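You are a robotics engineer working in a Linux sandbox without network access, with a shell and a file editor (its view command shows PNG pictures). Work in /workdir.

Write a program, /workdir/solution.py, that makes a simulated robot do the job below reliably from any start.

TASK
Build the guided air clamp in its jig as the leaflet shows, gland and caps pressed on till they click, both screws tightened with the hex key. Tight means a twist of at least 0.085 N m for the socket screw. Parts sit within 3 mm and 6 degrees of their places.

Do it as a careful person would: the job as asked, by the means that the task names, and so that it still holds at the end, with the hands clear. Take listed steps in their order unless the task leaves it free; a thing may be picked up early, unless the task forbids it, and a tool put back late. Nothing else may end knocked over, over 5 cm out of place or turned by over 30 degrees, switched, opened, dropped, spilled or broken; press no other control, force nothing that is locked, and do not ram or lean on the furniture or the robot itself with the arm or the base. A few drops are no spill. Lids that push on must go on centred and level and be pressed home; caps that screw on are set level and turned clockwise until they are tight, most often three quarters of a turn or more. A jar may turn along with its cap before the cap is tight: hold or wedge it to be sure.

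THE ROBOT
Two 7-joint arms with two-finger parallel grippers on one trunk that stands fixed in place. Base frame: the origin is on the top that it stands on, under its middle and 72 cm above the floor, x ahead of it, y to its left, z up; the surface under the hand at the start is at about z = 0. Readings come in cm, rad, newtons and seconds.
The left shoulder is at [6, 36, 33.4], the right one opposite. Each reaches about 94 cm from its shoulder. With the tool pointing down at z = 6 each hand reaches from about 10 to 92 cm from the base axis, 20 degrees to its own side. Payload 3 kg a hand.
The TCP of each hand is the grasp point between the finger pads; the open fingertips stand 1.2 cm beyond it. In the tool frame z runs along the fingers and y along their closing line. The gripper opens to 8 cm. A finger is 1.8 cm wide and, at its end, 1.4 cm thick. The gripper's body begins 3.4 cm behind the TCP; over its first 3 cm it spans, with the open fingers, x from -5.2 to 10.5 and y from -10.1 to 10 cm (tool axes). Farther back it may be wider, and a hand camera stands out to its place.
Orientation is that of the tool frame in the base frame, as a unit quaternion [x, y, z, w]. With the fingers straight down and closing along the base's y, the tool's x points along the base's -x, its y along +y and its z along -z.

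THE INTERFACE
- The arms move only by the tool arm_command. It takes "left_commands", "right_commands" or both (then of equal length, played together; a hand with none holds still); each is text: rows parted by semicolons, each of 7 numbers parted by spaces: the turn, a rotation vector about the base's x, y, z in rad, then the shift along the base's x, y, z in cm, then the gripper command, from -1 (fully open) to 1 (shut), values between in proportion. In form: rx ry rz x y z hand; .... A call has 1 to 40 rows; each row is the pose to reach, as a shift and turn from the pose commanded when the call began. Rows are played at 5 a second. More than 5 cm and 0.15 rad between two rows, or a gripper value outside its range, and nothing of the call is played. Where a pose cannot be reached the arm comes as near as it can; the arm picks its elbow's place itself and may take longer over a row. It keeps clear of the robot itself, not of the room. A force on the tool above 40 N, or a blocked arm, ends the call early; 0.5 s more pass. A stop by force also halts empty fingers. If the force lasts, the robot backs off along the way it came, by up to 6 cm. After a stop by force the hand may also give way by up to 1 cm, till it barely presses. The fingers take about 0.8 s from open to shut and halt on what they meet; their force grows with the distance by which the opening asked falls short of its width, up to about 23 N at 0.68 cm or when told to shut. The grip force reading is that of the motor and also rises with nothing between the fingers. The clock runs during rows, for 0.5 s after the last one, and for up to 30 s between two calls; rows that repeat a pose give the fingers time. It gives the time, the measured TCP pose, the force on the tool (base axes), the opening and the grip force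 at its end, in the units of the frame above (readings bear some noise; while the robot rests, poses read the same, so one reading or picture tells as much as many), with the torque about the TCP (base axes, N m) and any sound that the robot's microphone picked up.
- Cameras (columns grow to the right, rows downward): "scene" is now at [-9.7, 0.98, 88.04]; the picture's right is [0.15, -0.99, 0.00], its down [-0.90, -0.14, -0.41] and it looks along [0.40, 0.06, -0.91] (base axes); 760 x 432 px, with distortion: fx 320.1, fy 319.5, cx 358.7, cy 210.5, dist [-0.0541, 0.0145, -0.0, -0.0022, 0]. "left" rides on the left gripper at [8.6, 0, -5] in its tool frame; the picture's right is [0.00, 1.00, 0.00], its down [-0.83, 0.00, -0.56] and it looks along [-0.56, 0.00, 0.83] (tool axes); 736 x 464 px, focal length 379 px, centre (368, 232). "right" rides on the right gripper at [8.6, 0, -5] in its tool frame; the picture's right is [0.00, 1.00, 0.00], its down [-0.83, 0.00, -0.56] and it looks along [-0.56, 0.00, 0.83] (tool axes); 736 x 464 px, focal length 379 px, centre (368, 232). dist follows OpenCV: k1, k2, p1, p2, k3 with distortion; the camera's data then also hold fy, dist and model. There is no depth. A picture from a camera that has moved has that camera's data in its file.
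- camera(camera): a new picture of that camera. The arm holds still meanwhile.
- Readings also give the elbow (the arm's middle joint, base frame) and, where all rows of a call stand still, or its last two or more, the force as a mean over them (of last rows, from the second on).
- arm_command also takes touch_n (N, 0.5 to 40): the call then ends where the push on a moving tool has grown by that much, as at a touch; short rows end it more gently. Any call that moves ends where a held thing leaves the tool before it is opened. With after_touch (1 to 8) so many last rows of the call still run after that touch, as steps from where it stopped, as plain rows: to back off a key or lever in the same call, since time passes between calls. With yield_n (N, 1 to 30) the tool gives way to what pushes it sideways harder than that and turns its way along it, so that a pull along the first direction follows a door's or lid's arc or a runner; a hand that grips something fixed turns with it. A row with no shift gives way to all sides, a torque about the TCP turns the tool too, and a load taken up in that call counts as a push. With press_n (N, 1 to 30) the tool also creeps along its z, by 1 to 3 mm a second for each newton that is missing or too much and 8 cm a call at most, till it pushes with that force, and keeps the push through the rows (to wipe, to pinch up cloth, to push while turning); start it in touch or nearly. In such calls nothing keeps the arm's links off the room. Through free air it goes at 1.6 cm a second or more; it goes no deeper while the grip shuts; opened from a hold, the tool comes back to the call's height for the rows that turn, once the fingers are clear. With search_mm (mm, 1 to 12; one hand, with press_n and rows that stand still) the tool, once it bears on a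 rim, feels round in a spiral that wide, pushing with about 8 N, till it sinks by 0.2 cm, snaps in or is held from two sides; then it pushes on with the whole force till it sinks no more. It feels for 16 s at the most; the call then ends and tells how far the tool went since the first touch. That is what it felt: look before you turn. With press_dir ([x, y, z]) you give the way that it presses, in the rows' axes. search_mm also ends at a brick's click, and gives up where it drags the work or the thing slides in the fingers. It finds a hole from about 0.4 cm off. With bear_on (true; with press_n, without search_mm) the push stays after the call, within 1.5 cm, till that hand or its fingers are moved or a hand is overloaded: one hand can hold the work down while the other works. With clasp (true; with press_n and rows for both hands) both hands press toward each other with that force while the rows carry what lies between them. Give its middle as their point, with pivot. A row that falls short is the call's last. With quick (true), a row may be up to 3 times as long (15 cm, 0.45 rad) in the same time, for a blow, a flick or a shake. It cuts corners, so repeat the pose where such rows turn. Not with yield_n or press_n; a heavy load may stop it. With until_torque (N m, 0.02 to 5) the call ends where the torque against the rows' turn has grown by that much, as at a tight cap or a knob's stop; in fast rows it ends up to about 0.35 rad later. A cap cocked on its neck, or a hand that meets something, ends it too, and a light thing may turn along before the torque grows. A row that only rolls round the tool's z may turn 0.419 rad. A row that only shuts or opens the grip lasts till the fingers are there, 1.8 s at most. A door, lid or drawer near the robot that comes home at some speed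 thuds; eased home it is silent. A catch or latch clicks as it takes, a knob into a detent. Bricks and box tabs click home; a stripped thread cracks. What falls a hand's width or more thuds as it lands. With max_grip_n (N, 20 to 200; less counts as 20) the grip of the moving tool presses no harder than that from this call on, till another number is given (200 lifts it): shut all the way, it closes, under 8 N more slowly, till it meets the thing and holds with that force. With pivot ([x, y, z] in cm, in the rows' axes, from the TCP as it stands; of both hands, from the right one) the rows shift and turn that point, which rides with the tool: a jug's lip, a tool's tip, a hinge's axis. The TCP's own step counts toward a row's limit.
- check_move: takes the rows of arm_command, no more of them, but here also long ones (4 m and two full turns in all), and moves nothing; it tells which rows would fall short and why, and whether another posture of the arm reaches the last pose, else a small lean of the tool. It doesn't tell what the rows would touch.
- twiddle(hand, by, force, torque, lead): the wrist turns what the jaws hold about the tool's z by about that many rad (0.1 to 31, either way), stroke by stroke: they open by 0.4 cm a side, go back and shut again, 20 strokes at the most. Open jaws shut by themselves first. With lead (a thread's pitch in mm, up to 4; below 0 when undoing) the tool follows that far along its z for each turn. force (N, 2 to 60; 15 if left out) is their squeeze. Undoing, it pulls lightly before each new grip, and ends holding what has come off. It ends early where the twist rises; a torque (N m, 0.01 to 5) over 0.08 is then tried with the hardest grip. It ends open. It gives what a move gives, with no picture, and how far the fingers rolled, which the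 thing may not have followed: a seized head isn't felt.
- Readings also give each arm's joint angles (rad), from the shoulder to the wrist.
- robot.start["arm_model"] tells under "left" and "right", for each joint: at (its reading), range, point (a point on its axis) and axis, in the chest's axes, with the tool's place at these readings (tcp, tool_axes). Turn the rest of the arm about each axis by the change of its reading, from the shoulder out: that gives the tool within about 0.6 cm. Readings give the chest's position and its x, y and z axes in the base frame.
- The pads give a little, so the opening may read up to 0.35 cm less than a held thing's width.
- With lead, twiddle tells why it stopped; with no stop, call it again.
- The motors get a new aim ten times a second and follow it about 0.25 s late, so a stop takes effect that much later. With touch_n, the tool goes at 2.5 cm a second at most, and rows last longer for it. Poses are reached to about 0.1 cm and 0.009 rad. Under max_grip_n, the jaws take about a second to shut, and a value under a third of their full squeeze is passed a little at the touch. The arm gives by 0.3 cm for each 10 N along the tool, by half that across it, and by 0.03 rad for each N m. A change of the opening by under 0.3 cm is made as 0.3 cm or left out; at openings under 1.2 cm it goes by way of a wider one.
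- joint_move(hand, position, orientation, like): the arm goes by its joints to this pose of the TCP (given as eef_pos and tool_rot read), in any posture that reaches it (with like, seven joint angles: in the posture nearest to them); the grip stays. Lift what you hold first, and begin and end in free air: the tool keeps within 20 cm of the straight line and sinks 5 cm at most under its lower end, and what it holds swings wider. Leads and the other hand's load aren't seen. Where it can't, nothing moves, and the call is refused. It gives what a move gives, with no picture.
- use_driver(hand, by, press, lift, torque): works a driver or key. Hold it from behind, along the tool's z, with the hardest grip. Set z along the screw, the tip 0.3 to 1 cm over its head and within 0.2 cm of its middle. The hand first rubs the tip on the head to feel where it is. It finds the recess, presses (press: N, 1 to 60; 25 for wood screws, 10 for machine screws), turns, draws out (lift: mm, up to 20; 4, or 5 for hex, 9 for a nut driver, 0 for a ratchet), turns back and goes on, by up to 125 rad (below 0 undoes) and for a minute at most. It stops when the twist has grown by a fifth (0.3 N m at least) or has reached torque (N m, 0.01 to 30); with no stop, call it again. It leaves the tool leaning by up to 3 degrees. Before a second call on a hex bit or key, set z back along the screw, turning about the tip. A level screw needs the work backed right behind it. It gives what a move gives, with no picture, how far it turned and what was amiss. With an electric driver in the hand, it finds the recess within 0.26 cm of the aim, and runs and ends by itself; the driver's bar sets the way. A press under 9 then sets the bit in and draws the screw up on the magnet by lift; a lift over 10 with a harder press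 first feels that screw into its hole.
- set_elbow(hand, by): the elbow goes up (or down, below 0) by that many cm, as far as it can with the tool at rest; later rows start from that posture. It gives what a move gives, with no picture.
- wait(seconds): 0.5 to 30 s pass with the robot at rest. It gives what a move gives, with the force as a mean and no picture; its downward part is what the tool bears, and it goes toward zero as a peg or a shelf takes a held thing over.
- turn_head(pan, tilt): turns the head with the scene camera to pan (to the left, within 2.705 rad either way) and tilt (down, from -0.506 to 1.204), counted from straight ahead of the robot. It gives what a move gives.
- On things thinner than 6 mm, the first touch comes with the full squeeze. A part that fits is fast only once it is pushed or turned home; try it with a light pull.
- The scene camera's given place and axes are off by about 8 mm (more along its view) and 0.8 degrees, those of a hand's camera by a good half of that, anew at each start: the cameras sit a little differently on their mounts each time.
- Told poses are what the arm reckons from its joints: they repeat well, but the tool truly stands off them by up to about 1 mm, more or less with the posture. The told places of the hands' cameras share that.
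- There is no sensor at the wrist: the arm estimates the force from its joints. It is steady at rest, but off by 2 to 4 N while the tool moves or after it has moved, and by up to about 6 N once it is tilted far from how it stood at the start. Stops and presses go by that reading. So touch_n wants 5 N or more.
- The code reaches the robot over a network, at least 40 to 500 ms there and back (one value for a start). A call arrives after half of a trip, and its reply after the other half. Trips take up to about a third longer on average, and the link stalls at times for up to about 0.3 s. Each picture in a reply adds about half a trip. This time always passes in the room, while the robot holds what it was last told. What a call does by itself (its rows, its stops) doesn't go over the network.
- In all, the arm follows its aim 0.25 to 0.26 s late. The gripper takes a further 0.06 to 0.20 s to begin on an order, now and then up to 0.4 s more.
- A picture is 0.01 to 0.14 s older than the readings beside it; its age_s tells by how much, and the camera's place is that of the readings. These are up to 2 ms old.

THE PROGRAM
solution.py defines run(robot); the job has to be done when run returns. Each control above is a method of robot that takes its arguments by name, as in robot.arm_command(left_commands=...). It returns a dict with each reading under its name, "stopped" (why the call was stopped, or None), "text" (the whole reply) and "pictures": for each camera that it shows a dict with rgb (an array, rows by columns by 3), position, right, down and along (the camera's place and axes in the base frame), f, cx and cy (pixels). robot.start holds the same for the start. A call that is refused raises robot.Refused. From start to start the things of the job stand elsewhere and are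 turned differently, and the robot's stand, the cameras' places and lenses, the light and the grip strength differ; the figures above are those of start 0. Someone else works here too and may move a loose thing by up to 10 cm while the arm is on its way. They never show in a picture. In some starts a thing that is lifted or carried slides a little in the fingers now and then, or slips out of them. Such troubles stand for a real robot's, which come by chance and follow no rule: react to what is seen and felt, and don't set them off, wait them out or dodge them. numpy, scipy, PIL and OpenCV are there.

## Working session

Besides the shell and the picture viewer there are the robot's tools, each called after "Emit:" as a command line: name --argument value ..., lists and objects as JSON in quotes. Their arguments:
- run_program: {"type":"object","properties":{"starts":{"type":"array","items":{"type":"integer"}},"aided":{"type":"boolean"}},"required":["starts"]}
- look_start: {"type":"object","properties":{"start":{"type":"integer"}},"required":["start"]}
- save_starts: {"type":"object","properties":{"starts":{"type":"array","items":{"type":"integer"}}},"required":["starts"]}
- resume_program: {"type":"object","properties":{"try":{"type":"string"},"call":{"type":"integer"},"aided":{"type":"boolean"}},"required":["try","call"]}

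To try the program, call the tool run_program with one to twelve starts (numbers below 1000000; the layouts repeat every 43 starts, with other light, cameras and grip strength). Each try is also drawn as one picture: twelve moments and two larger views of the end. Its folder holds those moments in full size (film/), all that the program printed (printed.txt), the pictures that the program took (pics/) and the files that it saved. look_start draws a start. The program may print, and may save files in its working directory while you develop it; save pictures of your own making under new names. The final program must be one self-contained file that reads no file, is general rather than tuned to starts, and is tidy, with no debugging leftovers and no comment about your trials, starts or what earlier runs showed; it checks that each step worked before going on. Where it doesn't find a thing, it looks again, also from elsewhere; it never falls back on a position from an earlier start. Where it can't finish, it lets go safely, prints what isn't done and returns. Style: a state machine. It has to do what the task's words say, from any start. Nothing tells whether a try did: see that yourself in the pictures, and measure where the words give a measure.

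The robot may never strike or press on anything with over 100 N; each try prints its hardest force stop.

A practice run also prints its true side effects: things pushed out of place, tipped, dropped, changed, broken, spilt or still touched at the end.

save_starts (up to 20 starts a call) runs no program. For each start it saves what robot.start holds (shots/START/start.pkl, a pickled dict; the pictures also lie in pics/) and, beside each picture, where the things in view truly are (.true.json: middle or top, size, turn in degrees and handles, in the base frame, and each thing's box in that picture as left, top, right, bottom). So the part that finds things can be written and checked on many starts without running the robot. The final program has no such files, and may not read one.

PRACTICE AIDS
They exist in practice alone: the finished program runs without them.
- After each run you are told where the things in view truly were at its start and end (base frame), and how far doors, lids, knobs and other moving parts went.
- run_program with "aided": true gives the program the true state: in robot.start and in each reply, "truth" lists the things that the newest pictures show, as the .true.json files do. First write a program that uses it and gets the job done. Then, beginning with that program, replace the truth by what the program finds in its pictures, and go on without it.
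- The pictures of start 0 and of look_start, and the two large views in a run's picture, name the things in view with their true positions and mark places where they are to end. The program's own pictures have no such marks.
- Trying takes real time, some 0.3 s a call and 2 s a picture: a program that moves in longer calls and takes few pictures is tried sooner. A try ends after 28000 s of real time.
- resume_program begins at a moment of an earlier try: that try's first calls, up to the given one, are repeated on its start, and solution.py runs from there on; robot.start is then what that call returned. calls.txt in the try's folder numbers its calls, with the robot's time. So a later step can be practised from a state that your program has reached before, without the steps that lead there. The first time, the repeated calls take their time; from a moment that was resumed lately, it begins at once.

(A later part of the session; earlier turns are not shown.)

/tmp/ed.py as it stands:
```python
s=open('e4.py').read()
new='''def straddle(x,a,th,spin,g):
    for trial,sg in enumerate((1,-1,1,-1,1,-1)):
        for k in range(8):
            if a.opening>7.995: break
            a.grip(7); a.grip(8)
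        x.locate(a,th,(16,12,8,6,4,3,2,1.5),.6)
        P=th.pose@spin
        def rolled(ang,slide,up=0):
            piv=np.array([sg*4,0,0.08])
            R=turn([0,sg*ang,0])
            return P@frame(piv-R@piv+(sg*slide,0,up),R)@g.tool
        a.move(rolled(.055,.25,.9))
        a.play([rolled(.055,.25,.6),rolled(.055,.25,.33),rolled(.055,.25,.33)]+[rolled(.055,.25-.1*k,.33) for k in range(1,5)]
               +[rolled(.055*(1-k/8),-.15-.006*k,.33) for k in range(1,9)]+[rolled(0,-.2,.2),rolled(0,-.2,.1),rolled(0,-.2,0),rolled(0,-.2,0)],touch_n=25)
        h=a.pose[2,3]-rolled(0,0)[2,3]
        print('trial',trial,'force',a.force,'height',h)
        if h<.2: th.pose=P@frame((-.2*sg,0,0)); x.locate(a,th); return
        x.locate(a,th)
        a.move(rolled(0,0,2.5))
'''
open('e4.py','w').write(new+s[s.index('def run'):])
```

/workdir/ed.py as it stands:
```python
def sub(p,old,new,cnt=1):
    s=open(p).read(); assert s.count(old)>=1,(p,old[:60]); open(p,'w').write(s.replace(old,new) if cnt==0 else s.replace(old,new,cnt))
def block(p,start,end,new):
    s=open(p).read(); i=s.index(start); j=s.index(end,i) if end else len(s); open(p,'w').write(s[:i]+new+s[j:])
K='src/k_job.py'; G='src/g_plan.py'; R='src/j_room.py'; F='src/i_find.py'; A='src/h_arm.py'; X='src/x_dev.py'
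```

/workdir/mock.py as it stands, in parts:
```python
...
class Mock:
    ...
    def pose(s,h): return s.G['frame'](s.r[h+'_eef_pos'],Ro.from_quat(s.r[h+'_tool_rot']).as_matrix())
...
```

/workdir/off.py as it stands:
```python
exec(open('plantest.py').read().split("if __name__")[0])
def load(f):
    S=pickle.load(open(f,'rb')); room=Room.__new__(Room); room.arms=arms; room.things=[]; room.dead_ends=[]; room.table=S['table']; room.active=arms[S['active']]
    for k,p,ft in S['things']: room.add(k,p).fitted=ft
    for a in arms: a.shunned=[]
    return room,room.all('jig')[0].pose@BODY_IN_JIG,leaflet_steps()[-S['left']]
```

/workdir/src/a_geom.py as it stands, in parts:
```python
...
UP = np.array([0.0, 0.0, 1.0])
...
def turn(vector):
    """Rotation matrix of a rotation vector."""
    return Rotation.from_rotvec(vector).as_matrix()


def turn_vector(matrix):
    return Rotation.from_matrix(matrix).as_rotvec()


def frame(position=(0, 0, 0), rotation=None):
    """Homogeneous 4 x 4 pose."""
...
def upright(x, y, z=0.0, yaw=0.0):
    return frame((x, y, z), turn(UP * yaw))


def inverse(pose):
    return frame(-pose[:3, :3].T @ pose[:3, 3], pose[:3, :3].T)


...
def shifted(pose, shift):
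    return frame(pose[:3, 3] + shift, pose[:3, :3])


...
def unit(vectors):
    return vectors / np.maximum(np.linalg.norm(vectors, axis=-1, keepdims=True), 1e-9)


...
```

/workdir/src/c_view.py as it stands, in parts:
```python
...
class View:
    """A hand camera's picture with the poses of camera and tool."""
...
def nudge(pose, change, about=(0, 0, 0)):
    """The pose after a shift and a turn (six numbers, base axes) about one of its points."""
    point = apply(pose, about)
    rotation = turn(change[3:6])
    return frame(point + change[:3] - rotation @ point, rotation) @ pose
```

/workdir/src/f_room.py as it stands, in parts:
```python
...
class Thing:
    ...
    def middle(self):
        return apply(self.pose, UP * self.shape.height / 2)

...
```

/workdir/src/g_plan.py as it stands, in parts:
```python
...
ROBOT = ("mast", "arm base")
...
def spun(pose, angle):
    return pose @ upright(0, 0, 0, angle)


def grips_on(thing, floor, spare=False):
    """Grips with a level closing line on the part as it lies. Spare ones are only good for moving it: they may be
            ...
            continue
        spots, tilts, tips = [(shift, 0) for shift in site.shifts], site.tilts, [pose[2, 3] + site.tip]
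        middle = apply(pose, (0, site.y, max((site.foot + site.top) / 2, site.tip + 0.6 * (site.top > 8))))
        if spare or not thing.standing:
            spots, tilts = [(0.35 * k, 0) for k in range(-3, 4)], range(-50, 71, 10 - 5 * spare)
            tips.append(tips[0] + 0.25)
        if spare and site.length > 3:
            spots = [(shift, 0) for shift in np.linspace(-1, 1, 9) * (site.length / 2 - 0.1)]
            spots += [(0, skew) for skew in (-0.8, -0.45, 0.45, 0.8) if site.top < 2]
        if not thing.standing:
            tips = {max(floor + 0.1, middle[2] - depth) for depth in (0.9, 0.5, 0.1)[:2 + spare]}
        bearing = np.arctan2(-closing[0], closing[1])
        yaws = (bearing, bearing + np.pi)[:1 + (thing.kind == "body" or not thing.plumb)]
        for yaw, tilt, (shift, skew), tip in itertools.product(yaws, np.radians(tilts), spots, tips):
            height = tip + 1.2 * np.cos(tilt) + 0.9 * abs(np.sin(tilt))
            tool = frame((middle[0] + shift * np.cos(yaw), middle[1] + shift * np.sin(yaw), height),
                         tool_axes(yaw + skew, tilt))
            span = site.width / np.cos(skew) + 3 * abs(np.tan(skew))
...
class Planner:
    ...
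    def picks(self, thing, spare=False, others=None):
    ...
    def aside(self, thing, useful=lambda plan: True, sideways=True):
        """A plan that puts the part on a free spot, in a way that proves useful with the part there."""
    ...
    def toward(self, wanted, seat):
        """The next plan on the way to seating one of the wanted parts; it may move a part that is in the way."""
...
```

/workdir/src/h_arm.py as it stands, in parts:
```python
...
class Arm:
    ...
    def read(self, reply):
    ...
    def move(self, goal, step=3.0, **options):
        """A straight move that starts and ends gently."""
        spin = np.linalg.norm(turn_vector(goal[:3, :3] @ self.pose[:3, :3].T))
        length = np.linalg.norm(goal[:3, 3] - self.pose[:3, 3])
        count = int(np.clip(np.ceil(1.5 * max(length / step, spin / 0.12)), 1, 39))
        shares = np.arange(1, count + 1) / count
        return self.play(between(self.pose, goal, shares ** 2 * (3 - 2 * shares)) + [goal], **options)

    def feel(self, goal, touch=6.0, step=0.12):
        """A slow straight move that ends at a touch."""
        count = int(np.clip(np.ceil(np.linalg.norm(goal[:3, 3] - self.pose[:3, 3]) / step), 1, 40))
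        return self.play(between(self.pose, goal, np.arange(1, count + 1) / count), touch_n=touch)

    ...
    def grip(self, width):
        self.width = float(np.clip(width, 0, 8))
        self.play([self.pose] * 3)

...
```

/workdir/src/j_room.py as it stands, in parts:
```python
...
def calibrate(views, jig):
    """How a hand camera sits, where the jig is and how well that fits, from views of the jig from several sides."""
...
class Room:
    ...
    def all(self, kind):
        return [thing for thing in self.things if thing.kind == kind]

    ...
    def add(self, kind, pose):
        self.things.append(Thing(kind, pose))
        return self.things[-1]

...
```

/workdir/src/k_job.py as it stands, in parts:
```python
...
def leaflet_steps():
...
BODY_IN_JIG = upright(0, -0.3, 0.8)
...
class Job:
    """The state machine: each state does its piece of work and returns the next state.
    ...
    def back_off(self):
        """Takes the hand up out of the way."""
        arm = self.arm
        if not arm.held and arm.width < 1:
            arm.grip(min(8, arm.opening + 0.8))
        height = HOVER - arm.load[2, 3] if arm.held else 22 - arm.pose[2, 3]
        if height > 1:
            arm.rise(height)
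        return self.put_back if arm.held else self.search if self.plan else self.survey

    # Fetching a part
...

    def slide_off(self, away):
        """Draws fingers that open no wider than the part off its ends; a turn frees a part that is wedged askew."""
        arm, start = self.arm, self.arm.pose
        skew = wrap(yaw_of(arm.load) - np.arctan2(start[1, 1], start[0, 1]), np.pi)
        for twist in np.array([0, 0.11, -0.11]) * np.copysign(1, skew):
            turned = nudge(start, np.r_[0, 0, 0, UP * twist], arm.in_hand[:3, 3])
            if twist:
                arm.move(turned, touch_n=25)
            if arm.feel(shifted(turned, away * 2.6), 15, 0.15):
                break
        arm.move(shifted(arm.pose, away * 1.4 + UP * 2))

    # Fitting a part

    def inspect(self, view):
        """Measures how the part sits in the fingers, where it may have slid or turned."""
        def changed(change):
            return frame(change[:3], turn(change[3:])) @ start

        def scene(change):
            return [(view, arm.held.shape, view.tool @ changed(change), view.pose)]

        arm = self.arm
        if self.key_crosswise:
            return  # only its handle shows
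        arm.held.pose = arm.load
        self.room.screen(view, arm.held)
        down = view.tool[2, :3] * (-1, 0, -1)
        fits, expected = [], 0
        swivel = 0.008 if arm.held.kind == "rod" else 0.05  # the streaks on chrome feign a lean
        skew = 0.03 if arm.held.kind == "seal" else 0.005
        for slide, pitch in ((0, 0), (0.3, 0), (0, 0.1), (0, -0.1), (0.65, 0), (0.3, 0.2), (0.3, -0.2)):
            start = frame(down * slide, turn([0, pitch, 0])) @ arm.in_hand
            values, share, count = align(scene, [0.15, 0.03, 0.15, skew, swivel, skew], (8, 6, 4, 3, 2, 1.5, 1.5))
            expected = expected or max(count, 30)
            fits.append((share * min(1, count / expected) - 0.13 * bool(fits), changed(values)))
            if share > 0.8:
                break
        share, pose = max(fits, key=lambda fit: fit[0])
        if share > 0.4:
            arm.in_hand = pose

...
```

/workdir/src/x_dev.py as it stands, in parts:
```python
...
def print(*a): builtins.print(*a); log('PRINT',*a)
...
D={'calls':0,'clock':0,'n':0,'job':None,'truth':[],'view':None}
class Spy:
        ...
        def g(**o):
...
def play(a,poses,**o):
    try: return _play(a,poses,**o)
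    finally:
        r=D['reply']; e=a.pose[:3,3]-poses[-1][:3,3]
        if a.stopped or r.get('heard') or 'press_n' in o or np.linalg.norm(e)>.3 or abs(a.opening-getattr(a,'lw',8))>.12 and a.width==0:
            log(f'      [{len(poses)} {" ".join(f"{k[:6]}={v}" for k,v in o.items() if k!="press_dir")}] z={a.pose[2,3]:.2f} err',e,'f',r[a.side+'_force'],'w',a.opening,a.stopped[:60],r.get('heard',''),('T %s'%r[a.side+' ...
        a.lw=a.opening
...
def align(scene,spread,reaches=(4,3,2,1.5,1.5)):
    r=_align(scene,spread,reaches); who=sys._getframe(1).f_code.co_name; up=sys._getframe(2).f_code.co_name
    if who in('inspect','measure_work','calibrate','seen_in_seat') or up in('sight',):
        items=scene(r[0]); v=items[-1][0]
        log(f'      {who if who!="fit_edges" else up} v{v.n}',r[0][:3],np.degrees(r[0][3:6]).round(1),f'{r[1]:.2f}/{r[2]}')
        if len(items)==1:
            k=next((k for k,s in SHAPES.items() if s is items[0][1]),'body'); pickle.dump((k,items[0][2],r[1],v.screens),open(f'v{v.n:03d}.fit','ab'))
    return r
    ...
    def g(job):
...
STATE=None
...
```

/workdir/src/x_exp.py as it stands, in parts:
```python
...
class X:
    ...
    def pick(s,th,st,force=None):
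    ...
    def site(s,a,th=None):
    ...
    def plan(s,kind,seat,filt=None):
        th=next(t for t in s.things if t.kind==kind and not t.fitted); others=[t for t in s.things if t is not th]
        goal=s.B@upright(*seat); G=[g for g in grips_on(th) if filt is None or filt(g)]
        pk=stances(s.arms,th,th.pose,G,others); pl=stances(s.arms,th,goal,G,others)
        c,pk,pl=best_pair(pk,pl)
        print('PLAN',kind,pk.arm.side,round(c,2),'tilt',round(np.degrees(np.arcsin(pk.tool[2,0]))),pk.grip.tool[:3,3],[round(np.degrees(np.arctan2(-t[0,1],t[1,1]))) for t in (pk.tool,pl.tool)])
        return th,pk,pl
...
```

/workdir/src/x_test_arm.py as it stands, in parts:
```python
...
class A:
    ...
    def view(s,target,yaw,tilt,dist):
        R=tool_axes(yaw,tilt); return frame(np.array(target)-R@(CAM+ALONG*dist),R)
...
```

View /workdir/v/a.png

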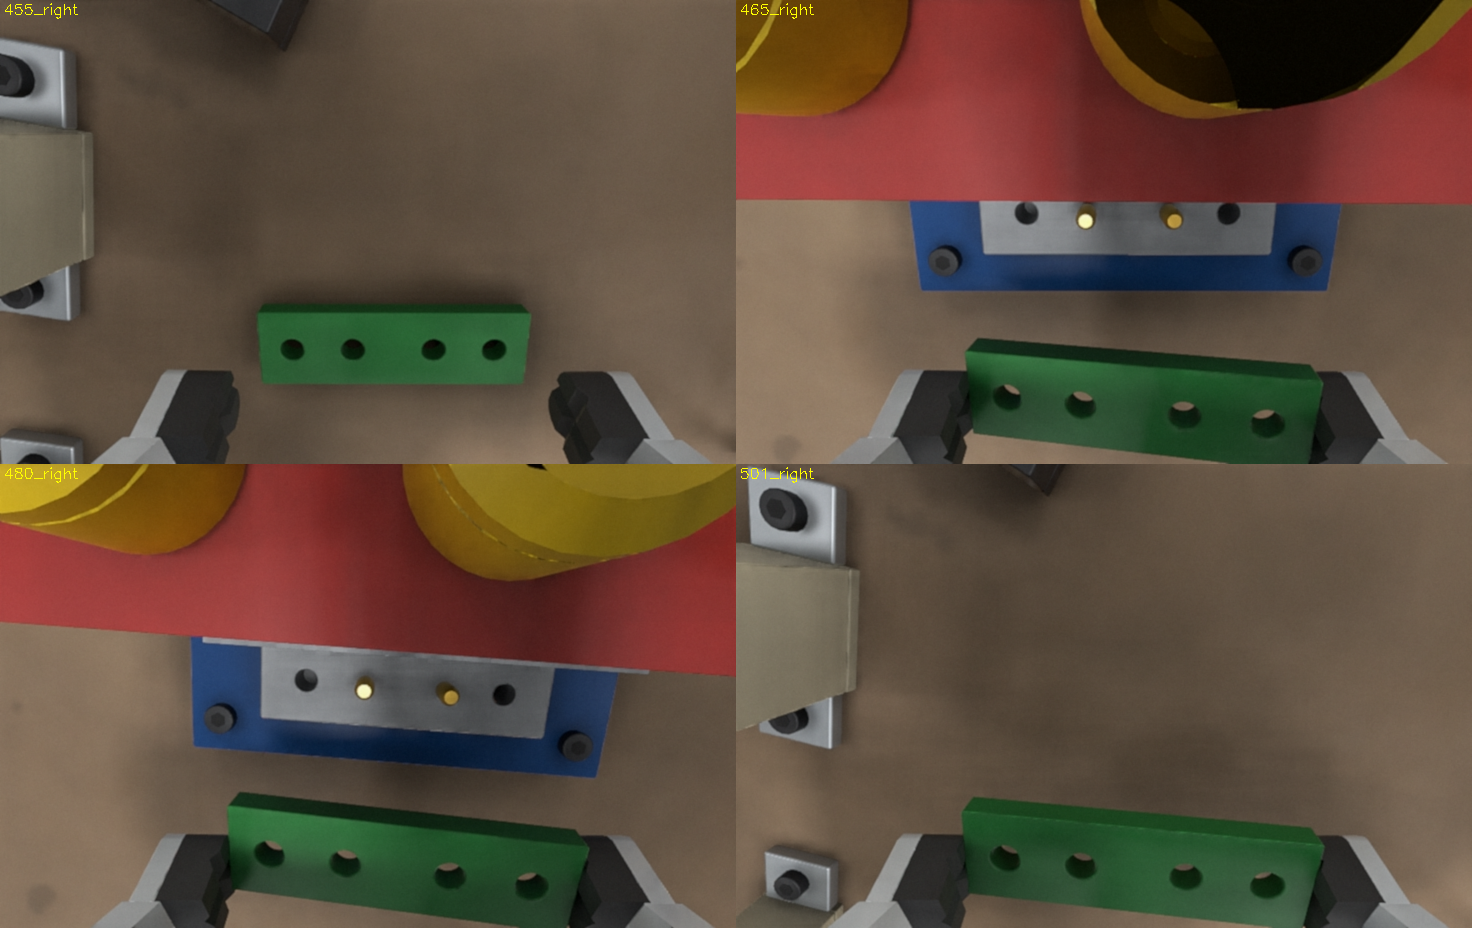

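```bash
cd /workdir && cp -r src src_bak5 && cat > e10.py <<'E'
exec(open('ed.py').read())
block(K,'    def slide_off(self, away):','    # Fitting a part','''    def slide_off(self, away):
        """Draws fingers that open no wider than the part off its ends; wiggling frees a part that is wedged."""
        arm, start = self.arm, self.arm.pose
        if not arm.feel(shifted(start, away * 2.6), 12, 0.15):
            arm.move(start)
            for _ in range(6):
                gone = (arm.pose - start)[:3, 3] @ away
                if gone > 2.3:
                    break
                arm.play([nudge(start, np.r_[away * min(2.6, gone + k / 40), 0, 0, 0.14 * np.sin(k * np.pi / 5)],
                                arm.in_hand[:3, 3]) for k in range(1, 41)], touch_n=25) \\
                    or arm.move(shifted(start, away * ((arm.pose - start)[:3, 3] @ away - 0.1)))
        arm.move(shifted(arm.pose, away * 1.4 + UP * 2))

''')
sub(K,'''            return frame(change[:3], turn(change[3:])) @ start
''','''            return frame(change[:3], turn(change[3:] @ axes)) @ start
''')
sub(K,'''        down = view.tool[2, :3] * (-1, 0, -1)
        fits, expected = [], 0
''','''        down = unit(view.tool[2, :3] * (-1, 0, -1))
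        axes = np.array([np.cross((0, 1, 0), down), (0, 1, 0), down])
        fits, expected = [], 0
''')
block(K,'        skew = 0.03 if arm.held.kind == "seal" else 0.005','            expected = expected or','''        skews = (0.07, -0.07) if self.plan.grip.width > 7 else ()
        guesses = [(0, 0, 0)] + [(0, 0, skew) for skew in skews]
        guesses += [(0.3, 0, 0), (0, 0.1, 0), (0, -0.1, 0), (0.65, 0, 0), (0.3, 0.2, 0), (0.3, -0.2, 0)]
        for slide, pitch, skew in guesses:
            start = frame(down * slide, turn((0, pitch, skew) @ axes)) @ arm.in_hand
            values, share, count = align(scene, [0.15, 0.03, 0.15, 0.005, swivel, 0.04 if skews else 0.005],
                                         (8, 6, 4, 3, 2, 1.5, 1.5))
''')
sub(K,'''        return self.put_back if arm.held else self.search if self.plan else self.survey
''','''        if not arm.held:
            return self.search if self.plan else self.survey
        return self.carry if self.plan.grip.width > 7 and self.plan.seated else self.put_back
''')
sub(G,'''            spots += [(0, skew) for skew in (-0.8, -0.45, 0.45, 0.8) if site.top < 2]
''','''        if spare and (site.length > 3 and site.top < 2 or thing.kind == "rod" and not thing.standing):
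            spots += [(0, skew) for skew in (-0.8, -0.45, 0.45, 0.8)]
''')
E
python e10.py; diff -r src src_bak5 | head -120; cat x_seal.py; cat mk.py; ls runs/067_start151/*.pkl | grep '/s' | tail -5; grep -n "def nudge" -A8 src/*.py; cat plantest.py | head -30
```

```text
diff -r src/g_plan.py src_bak5/g_plan.py
68,69c68
<         if spare and (site.length > 3 and site.top < 2 or thing.kind == "rod" and not thing.standing):
<             spots += [(0, skew) for skew in (-0.8, -0.45, 0.45, 0.8)]
---
>             spots += [(0, skew) for skew in (-0.8, -0.45, 0.45, 0.8) if site.top < 2]
diff -r src/k_job.py src_bak5/k_job.py
176,178c176
<         if not arm.held:
<             return self.search if self.plan else self.survey
<         return self.carry if self.plan.grip.width > 7 and self.plan.seated else self.put_back
---
>         return self.put_back if arm.held else self.search if self.plan else self.survey
382c380
<         """Draws fingers that open no wider than the part off its ends; wiggling frees a part that is wedged."""
---
>         """Draws fingers that open no wider than the part off its ends; a turn frees a part that is wedged askew."""
384,392c382,388
<         if not arm.feel(shifted(start, away * 2.6), 12, 0.15):
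<             arm.move(start)
<             for _ in range(6):
<                 gone = (arm.pose - start)[:3, 3] @ away
<                 if gone > 2.3:
<                     break
<                 arm.play([nudge(start, np.r_[away * min(2.6, gone + k / 40), 0, 0, 0.14 * np.sin(k * np.pi / 5)],
<                                 arm.in_hand[:3, 3]) for k in range(1, 41)], touch_n=25) \
<                     or arm.move(shifted(start, away * ((arm.pose - start)[:3, 3] @ away - 0.1)))
---
>         skew = wrap(yaw_of(arm.load) - np.arctan2(start[1, 1], start[0, 1]), np.pi)
>         for twist in np.array([0, 0.11, -0.11]) * np.copysign(1, skew):
>             turned = nudge(start, np.r_[0, 0, 0, UP * twist], arm.in_hand[:3, 3])
>             if twist:
>                 arm.move(turned, touch_n=25)
>             if arm.feel(shifted(turned, away * 2.6), 15, 0.15):
>                 break
400c396
<             return frame(change[:3], turn(change[3:] @ axes)) @ start
---
>             return frame(change[:3], turn(change[3:])) @ start
410,411c406
<         down = unit(view.tool[2, :3] * (-1, 0, -1))
<         axes = np.array([np.cross((0, 1, 0), down), (0, 1, 0), down])
---
>         down = view.tool[2, :3] * (-1, 0, -1)
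414,420c409,412
<         skews = (0.07, -0.07) if self.plan.grip.width > 7 else ()
<         guesses = [(0, 0, 0)] + [(0, 0, skew) for skew in skews]
<         guesses += [(0.3, 0, 0), (0, 0.1, 0), (0, -0.1, 0), (0.65, 0, 0), (0.3, 0.2, 0), (0.3, -0.2, 0)]
<         for slide, pitch, skew in guesses:
<             start = frame(down * slide, turn((0, pitch, skew) @ axes)) @ arm.in_hand
<             values, share, count = align(scene, [0.15, 0.03, 0.15, 0.005, swivel, 0.04 if skews else 0.005],
<                                          (8, 6, 4, 3, 2, 1.5, 1.5))
---
>         skew = 0.03 if arm.held.kind == "seal" else 0.005
>         for slide, pitch in ((0, 0), (0.3, 0), (0, 0.1), (0, -0.1), (0.65, 0), (0.3, 0.2), (0.3, -0.2)):
>             start = frame(down * slide, turn([0, pitch, 0])) @ arm.in_hand
>             values, share, count = align(scene, [0.15, 0.03, 0.15, skew, swivel, skew], (8, 6, 4, 3, 2, 1.5, 1.5))

_in=Job.insert
def insert(job):
    n=_in(job); raise SystemExit
Job.insert=insert
import sys,pickle,base64
PARTS=('a_geom','b_shape','c_view','d_parts','e_kin','f_room','g_plan','h_arm','i_find','j_room','k_job')
src=''.join(open(f'/workdir/src/{f}.py').read() for f in PARTS)
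args=sys.argv[1:]
if 'final' not in args:
    src+=open('/workdir/src/x_dev.py').read()
    for a in args:
        if a.endswith('.pkl'): src+='\nSTATE=pickle.loads(base64.b64decode(%r))\n'%base64.b64encode(open(a,'rb').read()).decode()
        elif a.endswith('.py'): src+=open(a).read()
open('/workdir/solution.py','w').write(src); compile(src,'s','exec')
runs/067_start151/s0316.pkl
runs/067_start151/s0372.pkl
runs/067_start151/s0446.pkl
runs/067_start151/s0470.pkl
runs/067_start151/s0545.pkl
src/c_view.py:120:def nudge(pose, change, about=(0, 0, 0)):
src/c_view.py-121-    """The pose after a shift and a turn (six numbers, base axes) about one of its points."""
src/c_view.py-122-    point = apply(pose, about)
src/c_view.py-123-    rotation = turn(change[3:6])
src/c_view.py-124-    return frame(point + change[:3] - rotation @ point, rotation) @ pose
src/c_view.py-125-
exec(open('meas.py').read())
cal=pickle.load(open('cal10.pkl','rb'))
NAMES={'cylinder body':'body','piston':'piston','bumper ring':'ring','rod gland':'gland','guide bush':'bush','guide rod':'rod','push plate':'plate','lock cap':'cap','seal plate':'seal','port block':'block','socket screw':'screw','tee handle hex key':'key','leaflet':'leaflet'}
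class R: start=pickle.load(open('shots/0/start.pkl','rb'))
arms=[Arm(R,s) for s in SIDES]
SEATS=[('body',0,0,0),('piston',0,1.3,.8),('ring',0,1.3,6.1),('gland',0,1.3,5.1),('bush',3,1.3,4.4),('bush',-3,1.3,4.4),('rod',3,1.3,.8),('rod',-3,1.3,.8),('plate',0,1.3,9),('cap',0,1.3,10.2),('cap',3,1.3,10.2),('cap',-3,1.3,10.2),('seal',0,-2,2.1),('block',0,-2,2.8),('screw',3,-2,3.3),('screw',-3,-2,3.3)]
def truth2(s):
    T={(t['name'],tuple(t['centre'])):t for t in truth(s)}
    for f in glob.glob(f'runs/010_start{s}/snap*.pkl'):
        for t in pickle.load(open(f,'rb'))['truth']:
            if not any(k[0]==t['name'] and np.linalg.norm(np.subtract(k[1],t['centre']))<1 for k in T): T[(t['name'],tuple(t['centre']))]=t
    return list(T.values())
def world(s):
    J=jig_of(s); x,y=J[:2,3]
    T=[Thing(NAMES[t['name']],upright(*t['centre'][:2],t['foot_top_z'][0],np.radians(t['yaw']))) for t in truth2(s) if t['name'] in NAMES and abs(t['centre'][1])<80]
    T+=[Thing('jig',J),Thing('mast',np.eye(4)),Thing('arm base',upright(6,36)),Thing('arm base',upright(6,-36))]
    T+=[Thing(k,upright(x+a,y+b,0,-np.pi/2)) for k,a,b in (('rod rack',10,22.5),('bush rack',11.2,8),('screw rack',10,-13),('key holder',10,-27))]
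    return T,J@upright(0,-.3,.8)
def desc(st):
    t=st.tool; return f"yaw {np.degrees(np.arctan2(-t[0,1],t[1,1])):4.0f} c {st.cost:.2f}"
if __name__=='__main__':
  T,B=world(0)
  T+=[Thing('screw',upright(33.3,12.7)),Thing('screw',upright(36.6,8.2))]
  for kind,*p in SEATS:
    t0=time.time()
    th=next(t for t in T if t.kind==kind and not t.fitted); others=[t for t in T if t is not th]
    goal=B@upright(*p); G=grips_on(th)
    pk=stances(arms,th,th.pose,G,others); pl=stances(arms,th,goal,G,others)
    b=best_pair(pk,pl)
    print(kind,len(G),len(pk),len(pl),round(time.time()-t0,1),end=' ')
```

```bash
cd /workdir && cat > e11.py <<'E'
exec(open('ed.py').read())
block(K,'    def slide_off(self, away):','    # Fitting a part','''    def slide_off(self, away):
        """Draws fingers that open no wider than the part off its ends; wiggling frees a part that is wedged."""
        def drawn(length, twist=0.0):
            return nudge(start, np.r_[away * min(length, 2.6), UP * twist], arm.in_hand[:3, 3])

        arm, start = self.arm, self.arm.pose
        if not arm.feel(drawn(2.6), 12, 0.15):
            for _ in range(6):
                done = (arm.pose - start)[:3, 3] @ away - 0.3
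                if done > 2:
                    break
                arm.move(drawn(done))
                arm.play([drawn(done + k / 30, 0.14 * np.sin(k * np.pi / 5)) for k in range(1, 41)], touch_n=25)
        arm.move(shifted(arm.pose, away * 1.4 + UP * 2))

''')
E
python e11.py; python mk.py; cat > t15.py <<'E'
import sys
exec(open('off.py').read())
def state371():
    room,B,step=load('runs/067_start151/s0545.pkl')
    return room,B,step
room,B,step=state371()
print([(t.kind,t.middle.round(1).tolist(),t.fitted) for t in room.things])
def go(room,B,step):
    P=Planner(room); W=[t for t in room.all(step.kind) if not t.fitted]; t0=time.time(); out=[]
    pk=P.picks(W[0],True); print('picks',len(pk),sorted({round(p.grip.opening,1) for p in pk}))
    for k in range(4):
        p=P.toward(W,B@step.seat)
        if not p: out.append('NONE'); break
        out.append(f"{p.thing.kind} {p.arm.side} open {p.grip.opening:.1f} c{p.cost:.1f} tilt {np.degrees(np.arcsin(p.pick.tool[2,0])):.0f}>{np.degrees(np.arcsin(p.place.tool[2,0])):.0f} roll {p.place.tool[2,1]:.2f} z{p.place.part[2,2]:.2f} {'seat' if p.seated else p.place.part[:3,3].round(1)}")
        if p.seated: break
        p.thing.pose=p.place.part
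    print(round(time.time()-t0),out)
if sys.argv[1]=='a': go(room,B,step)
else:
    dy=-room.all('jig')[0].pose[1,3]; dx=35-(B@upright(0,1.3))[0,3]
    keep=[]
    for t in room.things:
        if t.kind in ROBOT: keep.append(t)
        elif t.fitted or t.kind in ('jig','rod rack','bush rack','screw rack','key holder','key'): t.pose=shifted(t.pose,np.array([dx,dy,0])); keep.append(t)
    room.things[:]=keep; B=room.all('jig')[0].pose@BODY_IN_JIG
    room.add('leaflet',upright(64,-1.8,0,np.radians(-94)))
    for x,y in ((26.8,-14.8),(48.9,-7.7),(50.3,7.6)): room.add('cap',upright(x,y))
    a=np.radians(21); ax=unit(np.array([np.sin(a),-np.cos(a),-0.07])); xx=unit(UP-ax*ax[2]); Rm=np.array([xx,np.cross(ax,xx),ax]).T
    room.add('rod',frame(np.array([45.8,-0.9,0.8])-ax*4.1,Rm))
    go(room,B,step)
E
(timeout 200 python t15.py a > o1.txt 2>&1 &) ; timeout 200 python t15.py b | tail -2; sleep 3; cat o1.txt; grep -n '"leaflet"' src/d_parts.py
```

```text
picks 118 [np.float64(3.0), np.float64(3.5), np.float64(5.0), np.float64(5.4)]
7 ['rod left open 3.5 c7.2 tilt 10>14 roll 0.03 z0.00 [32.  12.8  0.5]', 'rod right open 1.9 c1.3 tilt 20>-70 roll 0.00 z1.00 seat']
[('mast', [0.0, 0.0, 45.0], False), ('arm base', [6.0, 36.0, 22.5], False), ('arm base', [6.0, -36.0, 22.5], False), ('leaflet', [63.2, 10.6, 13.3], False), ('jig', [29.0, 5.1, 1.1], False), ('key', [39.1, -22.0, 7.5], False), ('rod rack', [39.0, 27.5, 1.5], False), ('bush rack', [40.2, 13.0, 1.1], False), ('screw rack', [39.0, -8.0, 1.1], False), ('key holder', [39.0, -21.9, 2.5], False), ('body', [28.7, 5.1, 3.8], True), ('block', [9.9, -11.6, 1.5], False), ('plate', [45.7, -6.4, 0.6], False), ('seal', [20.2, -6.5, 0.3], False), ('gland', [30.0, 5.1, 6.8], True), ('piston', [30.0, 5.1, 6.8], True), ('cap', [47.2, 12.8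, 0.8], False), ('cap', [35.4, 3.7, 0.8], False), ('bush', [30.0, 2.1, 6.4], True), ('bush', [30.0, 8.1, 6.4], True), ('screw', [22.8, -33.4, 1.9], False), ('screw', [48.3, 2.8, 1.9], False), ('cap', [18.9, 10.3, 0.7], False), ('ring', [30.0, 5.1, 3.3], True), ('rod', [30.0, 2.1, 6.8], True), ('rod', [35.3, 4.1, 0.5], False)]
picks 0 []
9 ['NONE']
49:    "leaflet": Shape([], [], [box(0, 0, 42.5, 19.7 - 19 * step / 20, 0, 26.6 * (step + 1) / 20) for step in range(20)],
```

```bash
cd /workdir && cat > t16.py <<'E'
import json,sys,types
exec(open('meas.py').read())
run='runs/071_start305/pics/'
def V(name,mount=np.eye(4),w=8.0):
    d=json.load(open(run+name+'.json')); d={k:(np.array(v) if isinstance(v,list) else v) for k,v in d.items()}
    d['rgb']=cv2.imread(run+name+'.png')[:,:,::-1]
    return View(d,mount,w,'right')
names=sorted(f.split('/')[-1][:-4] for f in glob.glob(run+'*_right.png'))[5:11]
best=None
for yaw in (-np.pi/2,):
    m,J,sh=calibrate([V(n) for n in names],upright(34,0,0,yaw)); print(names,sh,J[:3,3].round(2),m[:3,3].round(2))
seal=Thing('seal',np.eye(4)); g=min(grips_on(seal,0),key=lambda g:g.cost+5*g.tool[2,0])
for n in ('465_right','480_right','489_right'):
    job=Job.__new__(Job); arm=types.SimpleNamespace(held=seal,in_hand=inverse(g.tool)); v=V(n,m,7.8); arm.load=v.tool@arm.in_hand
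    job.room=types.SimpleNamespace(active=arm,screen=lambda *a:None); job.plan=types.SimpleNamespace(grip=g); v.screens=[]
    _a=align
    def align(*a,**k):
        r=_a(*a,**k); print('   ',r[0].round(3),round(r[1],2),r[2]); return r
    job.inspect(v); align=_a
    d=inverse(inverse(g.tool))@arm.in_hand; print(n,d[:3,3].round(2),turn_vector(d[:3,:3]).round(3))
E
python t16.py; grep -n "STATE\|def run" src/x_dev.py | head; cat x_keydrop2.py | head -30
```

```text
['032_right', '034_right', '036_right', '039_right', '042_right', '044_right'] 0.9863078375826251 [34.04 -0.06 -0.07] [-0.66 -0.29  0.54]
    [-0.031 -0.018 -0.05   0.001 -0.006  0.003] 0.3 182
    [-0.044 -0.005 -0.143 -0.    -0.023  0.014] 0.55 181
    [ 0.044 -0.001 -0.033  0.    -0.014  0.008] 0.23 182
    [ 0.049 -0.011 -0.12   0.001 -0.005 -0.015] 0.24 184
    [-0.094  0.017  0.037 -0.001 -0.002  0.009] 0.26 182
    [-0.045 -0.009 -0.128 -0.001  0.056  0.084] 0.54 181
    [-0.031  0.001  0.072 -0.     0.007  0.018] 0.1 193
    [-0.031 -0.005 -0.085  0.    -0.008 -0.024] 0.17 183
    [ 0.029 -0.021 -0.107  0.001  0.012  0.029] 0.22 185
465_right [ 0.02 -0.13  0.11] [-0.023 -0.001 -0.084]
    [ 0.045 -0.017  0.012  0.    -0.015  0.031] 0.26 183
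    [ 0.183  0.007 -0.201 -0.001  0.007  0.049] 0.64 179
    [ 0.095  0.018  0.076 -0.     0.004 -0.019] 0.21 184
    [ 0.146 -0.027 -0.171  0.001  0.026  0.041] 0.24 183
    [-0.038 -0.018  0.018 -0.     0.004  0.04 ] 0.24 183
    [ 0.055 -0.005  0.053 -0.    -0.004  0.029] 0.29 183
    [ 0.154 -0.035 -0.212  0.002  0.023 -0.028] 0.12 186
    [ 0.083 -0.015 -0.081  0.001  0.011 -0.024] 0.2 184
    [-0.012 -0.016 -0.032  0.    -0.01   0.028] 0.26 186
480_right [0.05 0.11 0.25] [ 0.007 -0.006 -0.118]
    [ 0.054 -0.013 -0.118 -0.001  0.006  0.109] 0.57 181
    [ 0.113  0.004 -0.167 -0.001  0.007  0.042] 0.6 180
    [ 0.104  0.     0.016 -0.    -0.002  0.028] 0.2 183
    [ 0.126 -0.021 -0.182  0.001  0.014  0.031] 0.21 183
    [-0.037 -0.019 -0.05  -0.001 -0.007  0.078] 0.35 182
    [ 0.078 -0.01  -0.111 -0.001  0.074  0.108] 0.52 182
    [-0.057  0.014  0.052 -0.001 -0.006  0.001] 0.12 190
    [ 0.061 -0.015 -0.101  0.001  0.005 -0.034] 0.22 183
    [-0.013 -0.015 -0.075  0.     0.003  0.018] 0.24 185
489_right [0.01 0.02 0.13] [ 0.006  0.001 -0.109]
96:STATE=None
97:def run(robot):
99:    if STATE:
100:        r=job.room; r.things[:]=[]; r.table=STATE['table']; job.steps=job.steps[-STATE['left']:]; job.lost=STATE['lost']; r.active=r.arms[STATE['active']]; first=job.search if job.lost else job.choose
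101:        for a,m in zip(r.arms,STATE['mounts']): a.mount=m; a.width=min(8,a.opening)
102:        for k,p,f in STATE['things']: r.add(k,p).fitted=f
RNG=np.random.default_rng(int(time.time()*1000)%100000)
_survey=Job.survey
def survey(job):
    n=_survey(job); job.steps=[leaflet_steps()[-1] for _ in range(3)]; return n
survey.__name__='survey'; Job.survey=survey
_lift=Job.lift
def lift(job):
    arm=job.arm; thing=arm.held
    if thing.kind=='key' and thing.standing and not hasattr(job.step,'dropped'):
        job.step.dropped=True; full=job.plan.pick.hover[2,3]-arm.pose[2,3]
        arm.rise(full); d=(job.room.all('jig')[0].middle+np.r_[RNG.uniform(-14,0),RNG.uniform(-12,12),0]-arm.load[:3,3])*(1,1,0)*RNG.uniform(.3,1); arm.move(shifted(arm.pose,d)); arm.rise(-RNG.uniform(0,8))
        log('PRINT DROP',thing.kind,arm.load[:3,3])
        arm.held=None; arm.grip(min(8,arm.opening+1.2)); arm.grip(arm.width); arm.held=thing
        raise Dropped('test')
    return _lift(job)
lift.__name__='lift'; Job.lift=lift
_insert=Job.insert
def insert(job):
    arm=job.arm
    if job.key_crosswise and job.misses==0:
        a=RNG.choice([-0.13,0,0.13]); log('   FAKE swivel',a)
        arm.in_hand=nudge(arm.in_hand,np.r_[0,0,0,0,a,0],(0,0,13.1))
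    return _insert(job)
insert.__name__='insert'; Job.insert=insert
_choose2=Job.choose
def choose2(job):
    if job.steps and job.step.tries>6: raise SystemExit
    return _choose2(job)
choose2.__name__='choose'; Job.choose=choose2
_sk=Job.straighten_key
```

```bash
cd /workdir && sed -n '60,125p' src/x_dev.py | cut -c1-200; for s in 147 148 152 153 154; do ls runs/067_start$s/s*.pkl | head -2; done; cat > mkh.py <<'E'
import glob,pickle,base64
S={}
for s,m in ((147,'A'),(148,'B'),(152,'C'),(153,'R'),(154,'R')):
    f=sorted(glob.glob(f'runs/067_start{s}/s[0-9]*.pkl'))[0]; d=pickle.load(open(f,'rb')); print(s,f,d['left'],d['lost']); S[s]=(m,d)
open('x_h.py','w').write('\nSTATES=pickle.loads(base64.b64decode(%r))\n'%base64.b64encode(pickle.dumps(S)).decode()+'''
MODE=[None]
_run0=run
def run(robot):
    global STATE
    T=[np.array(t['centre']) for t in robot.start['truth']]
    def sc(d): return sum(min(np.linalg.norm(p[:2,3]-c[:2]) for k,p,f in d['things'])<1 for c in T)
    MODE[0],STATE=max(STATES.values(),key=lambda v:sc(v[1])); print('MODE',MODE[0])
    _run0(robot)
_ch=Job.choose
def choose(job):
    if not hasattr(job,'cut'):
        job.cut=0; L=leaflet_steps(); job.steps=[L[6]] if MODE[0]=='R' else [L[0],L[12]]
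    if job.steps and job.step.tries>4: raise SystemExit
    return _ch(job)
choose.__name__='choose'; Job.choose=choose
_pm=Job.plan_move
def plan_move(job):
    if MODE[0]!='R': return _pm(job)
    P=Planner(job.room); rods=job.room.all('rod'); job.cut+=1
    if job.cut==1:
        rod=rods[0]; job.plan=P.aside(rod,lambda p: abs(p.place.part[2,2])<.5)
    elif job.cut==2:
        rod=[r for r in rods if not r.standing][0]; pk=P.picks
        lim=3 if RNG0[0] else 4.5
        P.picks=lambda *a,**k:[p for p in pk(*a,**k) if lim<p.grip.opening<lim+1]
        job.plan=P.aside(rod,lambda p: abs(p.place.part[2,2])<.5); print('SKEW',job.plan.grip.opening,job.plan.place.part[:3,3])
    else:
        print('END',[(r.middle.round(1),r.pose[:3,2].round(2)) for r in rods]); raise SystemExit
    RNG0[0]=job.room.all('jig')[0].pose[1,3]>2
    return job.approach
RNG0=[0]
plan_move.__name__='plan_move'; Job.plan_move=plan_move
_so=Job.slide_off
N=[0]
def so(job,away):
    arm=job.arm; N[0]+=1
    if N[0]==1 and MODE[0] in 'AB':
        arm.move(nudge(arm.pose,np.r_[0,0,0,UP*(0.17 if MODE[0]=='A' else -0.17)],arm.in_hand[:3,3]),touch_n=25)
        print('WEDGED',arm.opening,D['reply'][arm.side+'_force'],D['reply'][arm.side+'_ft_torque'])
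    p=arm.play
    def play(poses,**o):
        r=p(poses,**o); print('  play',len(poses),r,arm.pose[:3,3].round(2),D['reply'][arm.side+'_force'],D['reply'][arm.side+'_ft_torque']); return r
    arm.play=play; _so(job,away); del arm.play
Job.slide_off=so
_st=Job.straddle
def st(job,thing,grip):
    if MODE[0]=='C' and job.step.tries==1: thing.pose=spun(thing.pose,0.08)
    _st(job,thing,grip)
Job.straddle=st
''')
E
python mkh.py && python mk.py x_h.py
```

```text
    log('   SEEK',kind,near,'->',t and (t.middle,'tilt',round(np.degrees(np.arccos(t.pose[2,2].clip(-1,1)))),against_truth(t)),f'v{D["n"]}')
    return t
Room.seek=seek
def save(job):
    r=job.room
    pickle.dump({'mounts':[a.mount for a in r.arms],'things':[(t.kind,t.pose,t.fitted) for t in r.things],'table':r.table,'left':len(job.steps),'lost':job.lost,'active':r.arms.index(r.active)},open(f'
def watch(name):
    f=getattr(Job,name)
    def g(job):
        if name=='choose': save(job)
        if name not in('lift','carry','release','approach','plan_move'): log(f'{name} call {D["calls"]} t={D["clock"]:.0f}',job.steps[0].kind if name=='choose' and job.steps else '')
        try: n=f(job)
        except (ValueError,IndexError): log('PRINT BUG',traceback.format_exc()); raise
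        if name=='plan_move' and n and n.__name__=='approach':
            p=job.plan; log('   PLAN',p.thing.kind,p.arm.side,'seat' if p.seated else f'aside {p.place.part[:3,3]}',f'c{p.cost:.1f}'+'!'*int(p.pick.cramped)+'?'*int(p.place.cramped)+' tilt',round(np.d
        if name=='stroke': log(f'      depth {job.depths[-1]:.2f}')
        if name=='survey': log('   STOCK lost',job.lost)
        return n
    g.__name__=name; setattr(Job,name,g)
for name in [k for k,v in vars(Job).items() if callable(v) and v.__code__.co_argcount==1 and k not in('draw_out','wind_up')]: watch(name)
_lower=Job.lower
def lower(job,part,*a):
    r=_lower(job,part,*a); log(f'      height {job.arm.load[2,3]-part[2,3]:.2f}'); return r
Job.lower=lower
_seen=Job.seen_in_seat
def seen(job,view,thing):
    r=_seen(job,view,thing); log('      SEAT',thing.kind,r if r is None else round(r,2),view and f'v{view.n}'); return r
Job.seen_in_seat=seen
_roll=Job.roll
def roll(job,angle,*a,**o):
    r=_roll(job,angle,*a,**o); log(f'      roll {angle:.2f} T {job.arm.twist}'); return r
Job.roll=roll
_draw=Job.draw_out
def draw(job):
    r=_draw(job); log(f'      lifted T {job.arm.twist} base {r:.2f}'); return r
Job.draw_out=draw
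STATE=None
def run(robot):
    job=D['job']=Job(Spy(robot)); first=job.survey
    if STATE:
        r=job.room; r.things[:]=[]; r.table=STATE['table']; job.steps=job.steps[-STATE['left']:]; job.lost=STATE['lost']; r.active=r.arms[STATE['active']]; first=job.search if job.lost else job.choose
        for a,m in zip(r.arms,STATE['mounts']): a.mount=m; a.width=min(8,a.opening)
        for k,p,f in STATE['things']: r.add(k,p).fitted=f
    try: job.run(first)
    except SystemExit: pass
    except Exception: print(traceback.format_exc())
    log('END',D['clock'])
runs/067_start147/s0051.pkl
runs/067_start147/s0077.pkl
runs/067_start148/s0051.pkl
runs/067_start148/s0070.pkl
runs/067_start152/s0052.pkl
runs/067_start152/s0071.pkl
runs/067_start153/s0051.pkl
runs/067_start153/s0077.pkl
runs/067_start154/s0052.pkl
runs/067_start154/s0071.pkl
147 runs/067_start147/s0051.pkl 19 []
148 runs/067_start148/s0051.pkl 19 []
152 runs/067_start152/s0052.pkl 19 []
153 runs/067_start153/s0051.pkl 19 []
154 runs/067_start154/s0052.pkl 19 []
```

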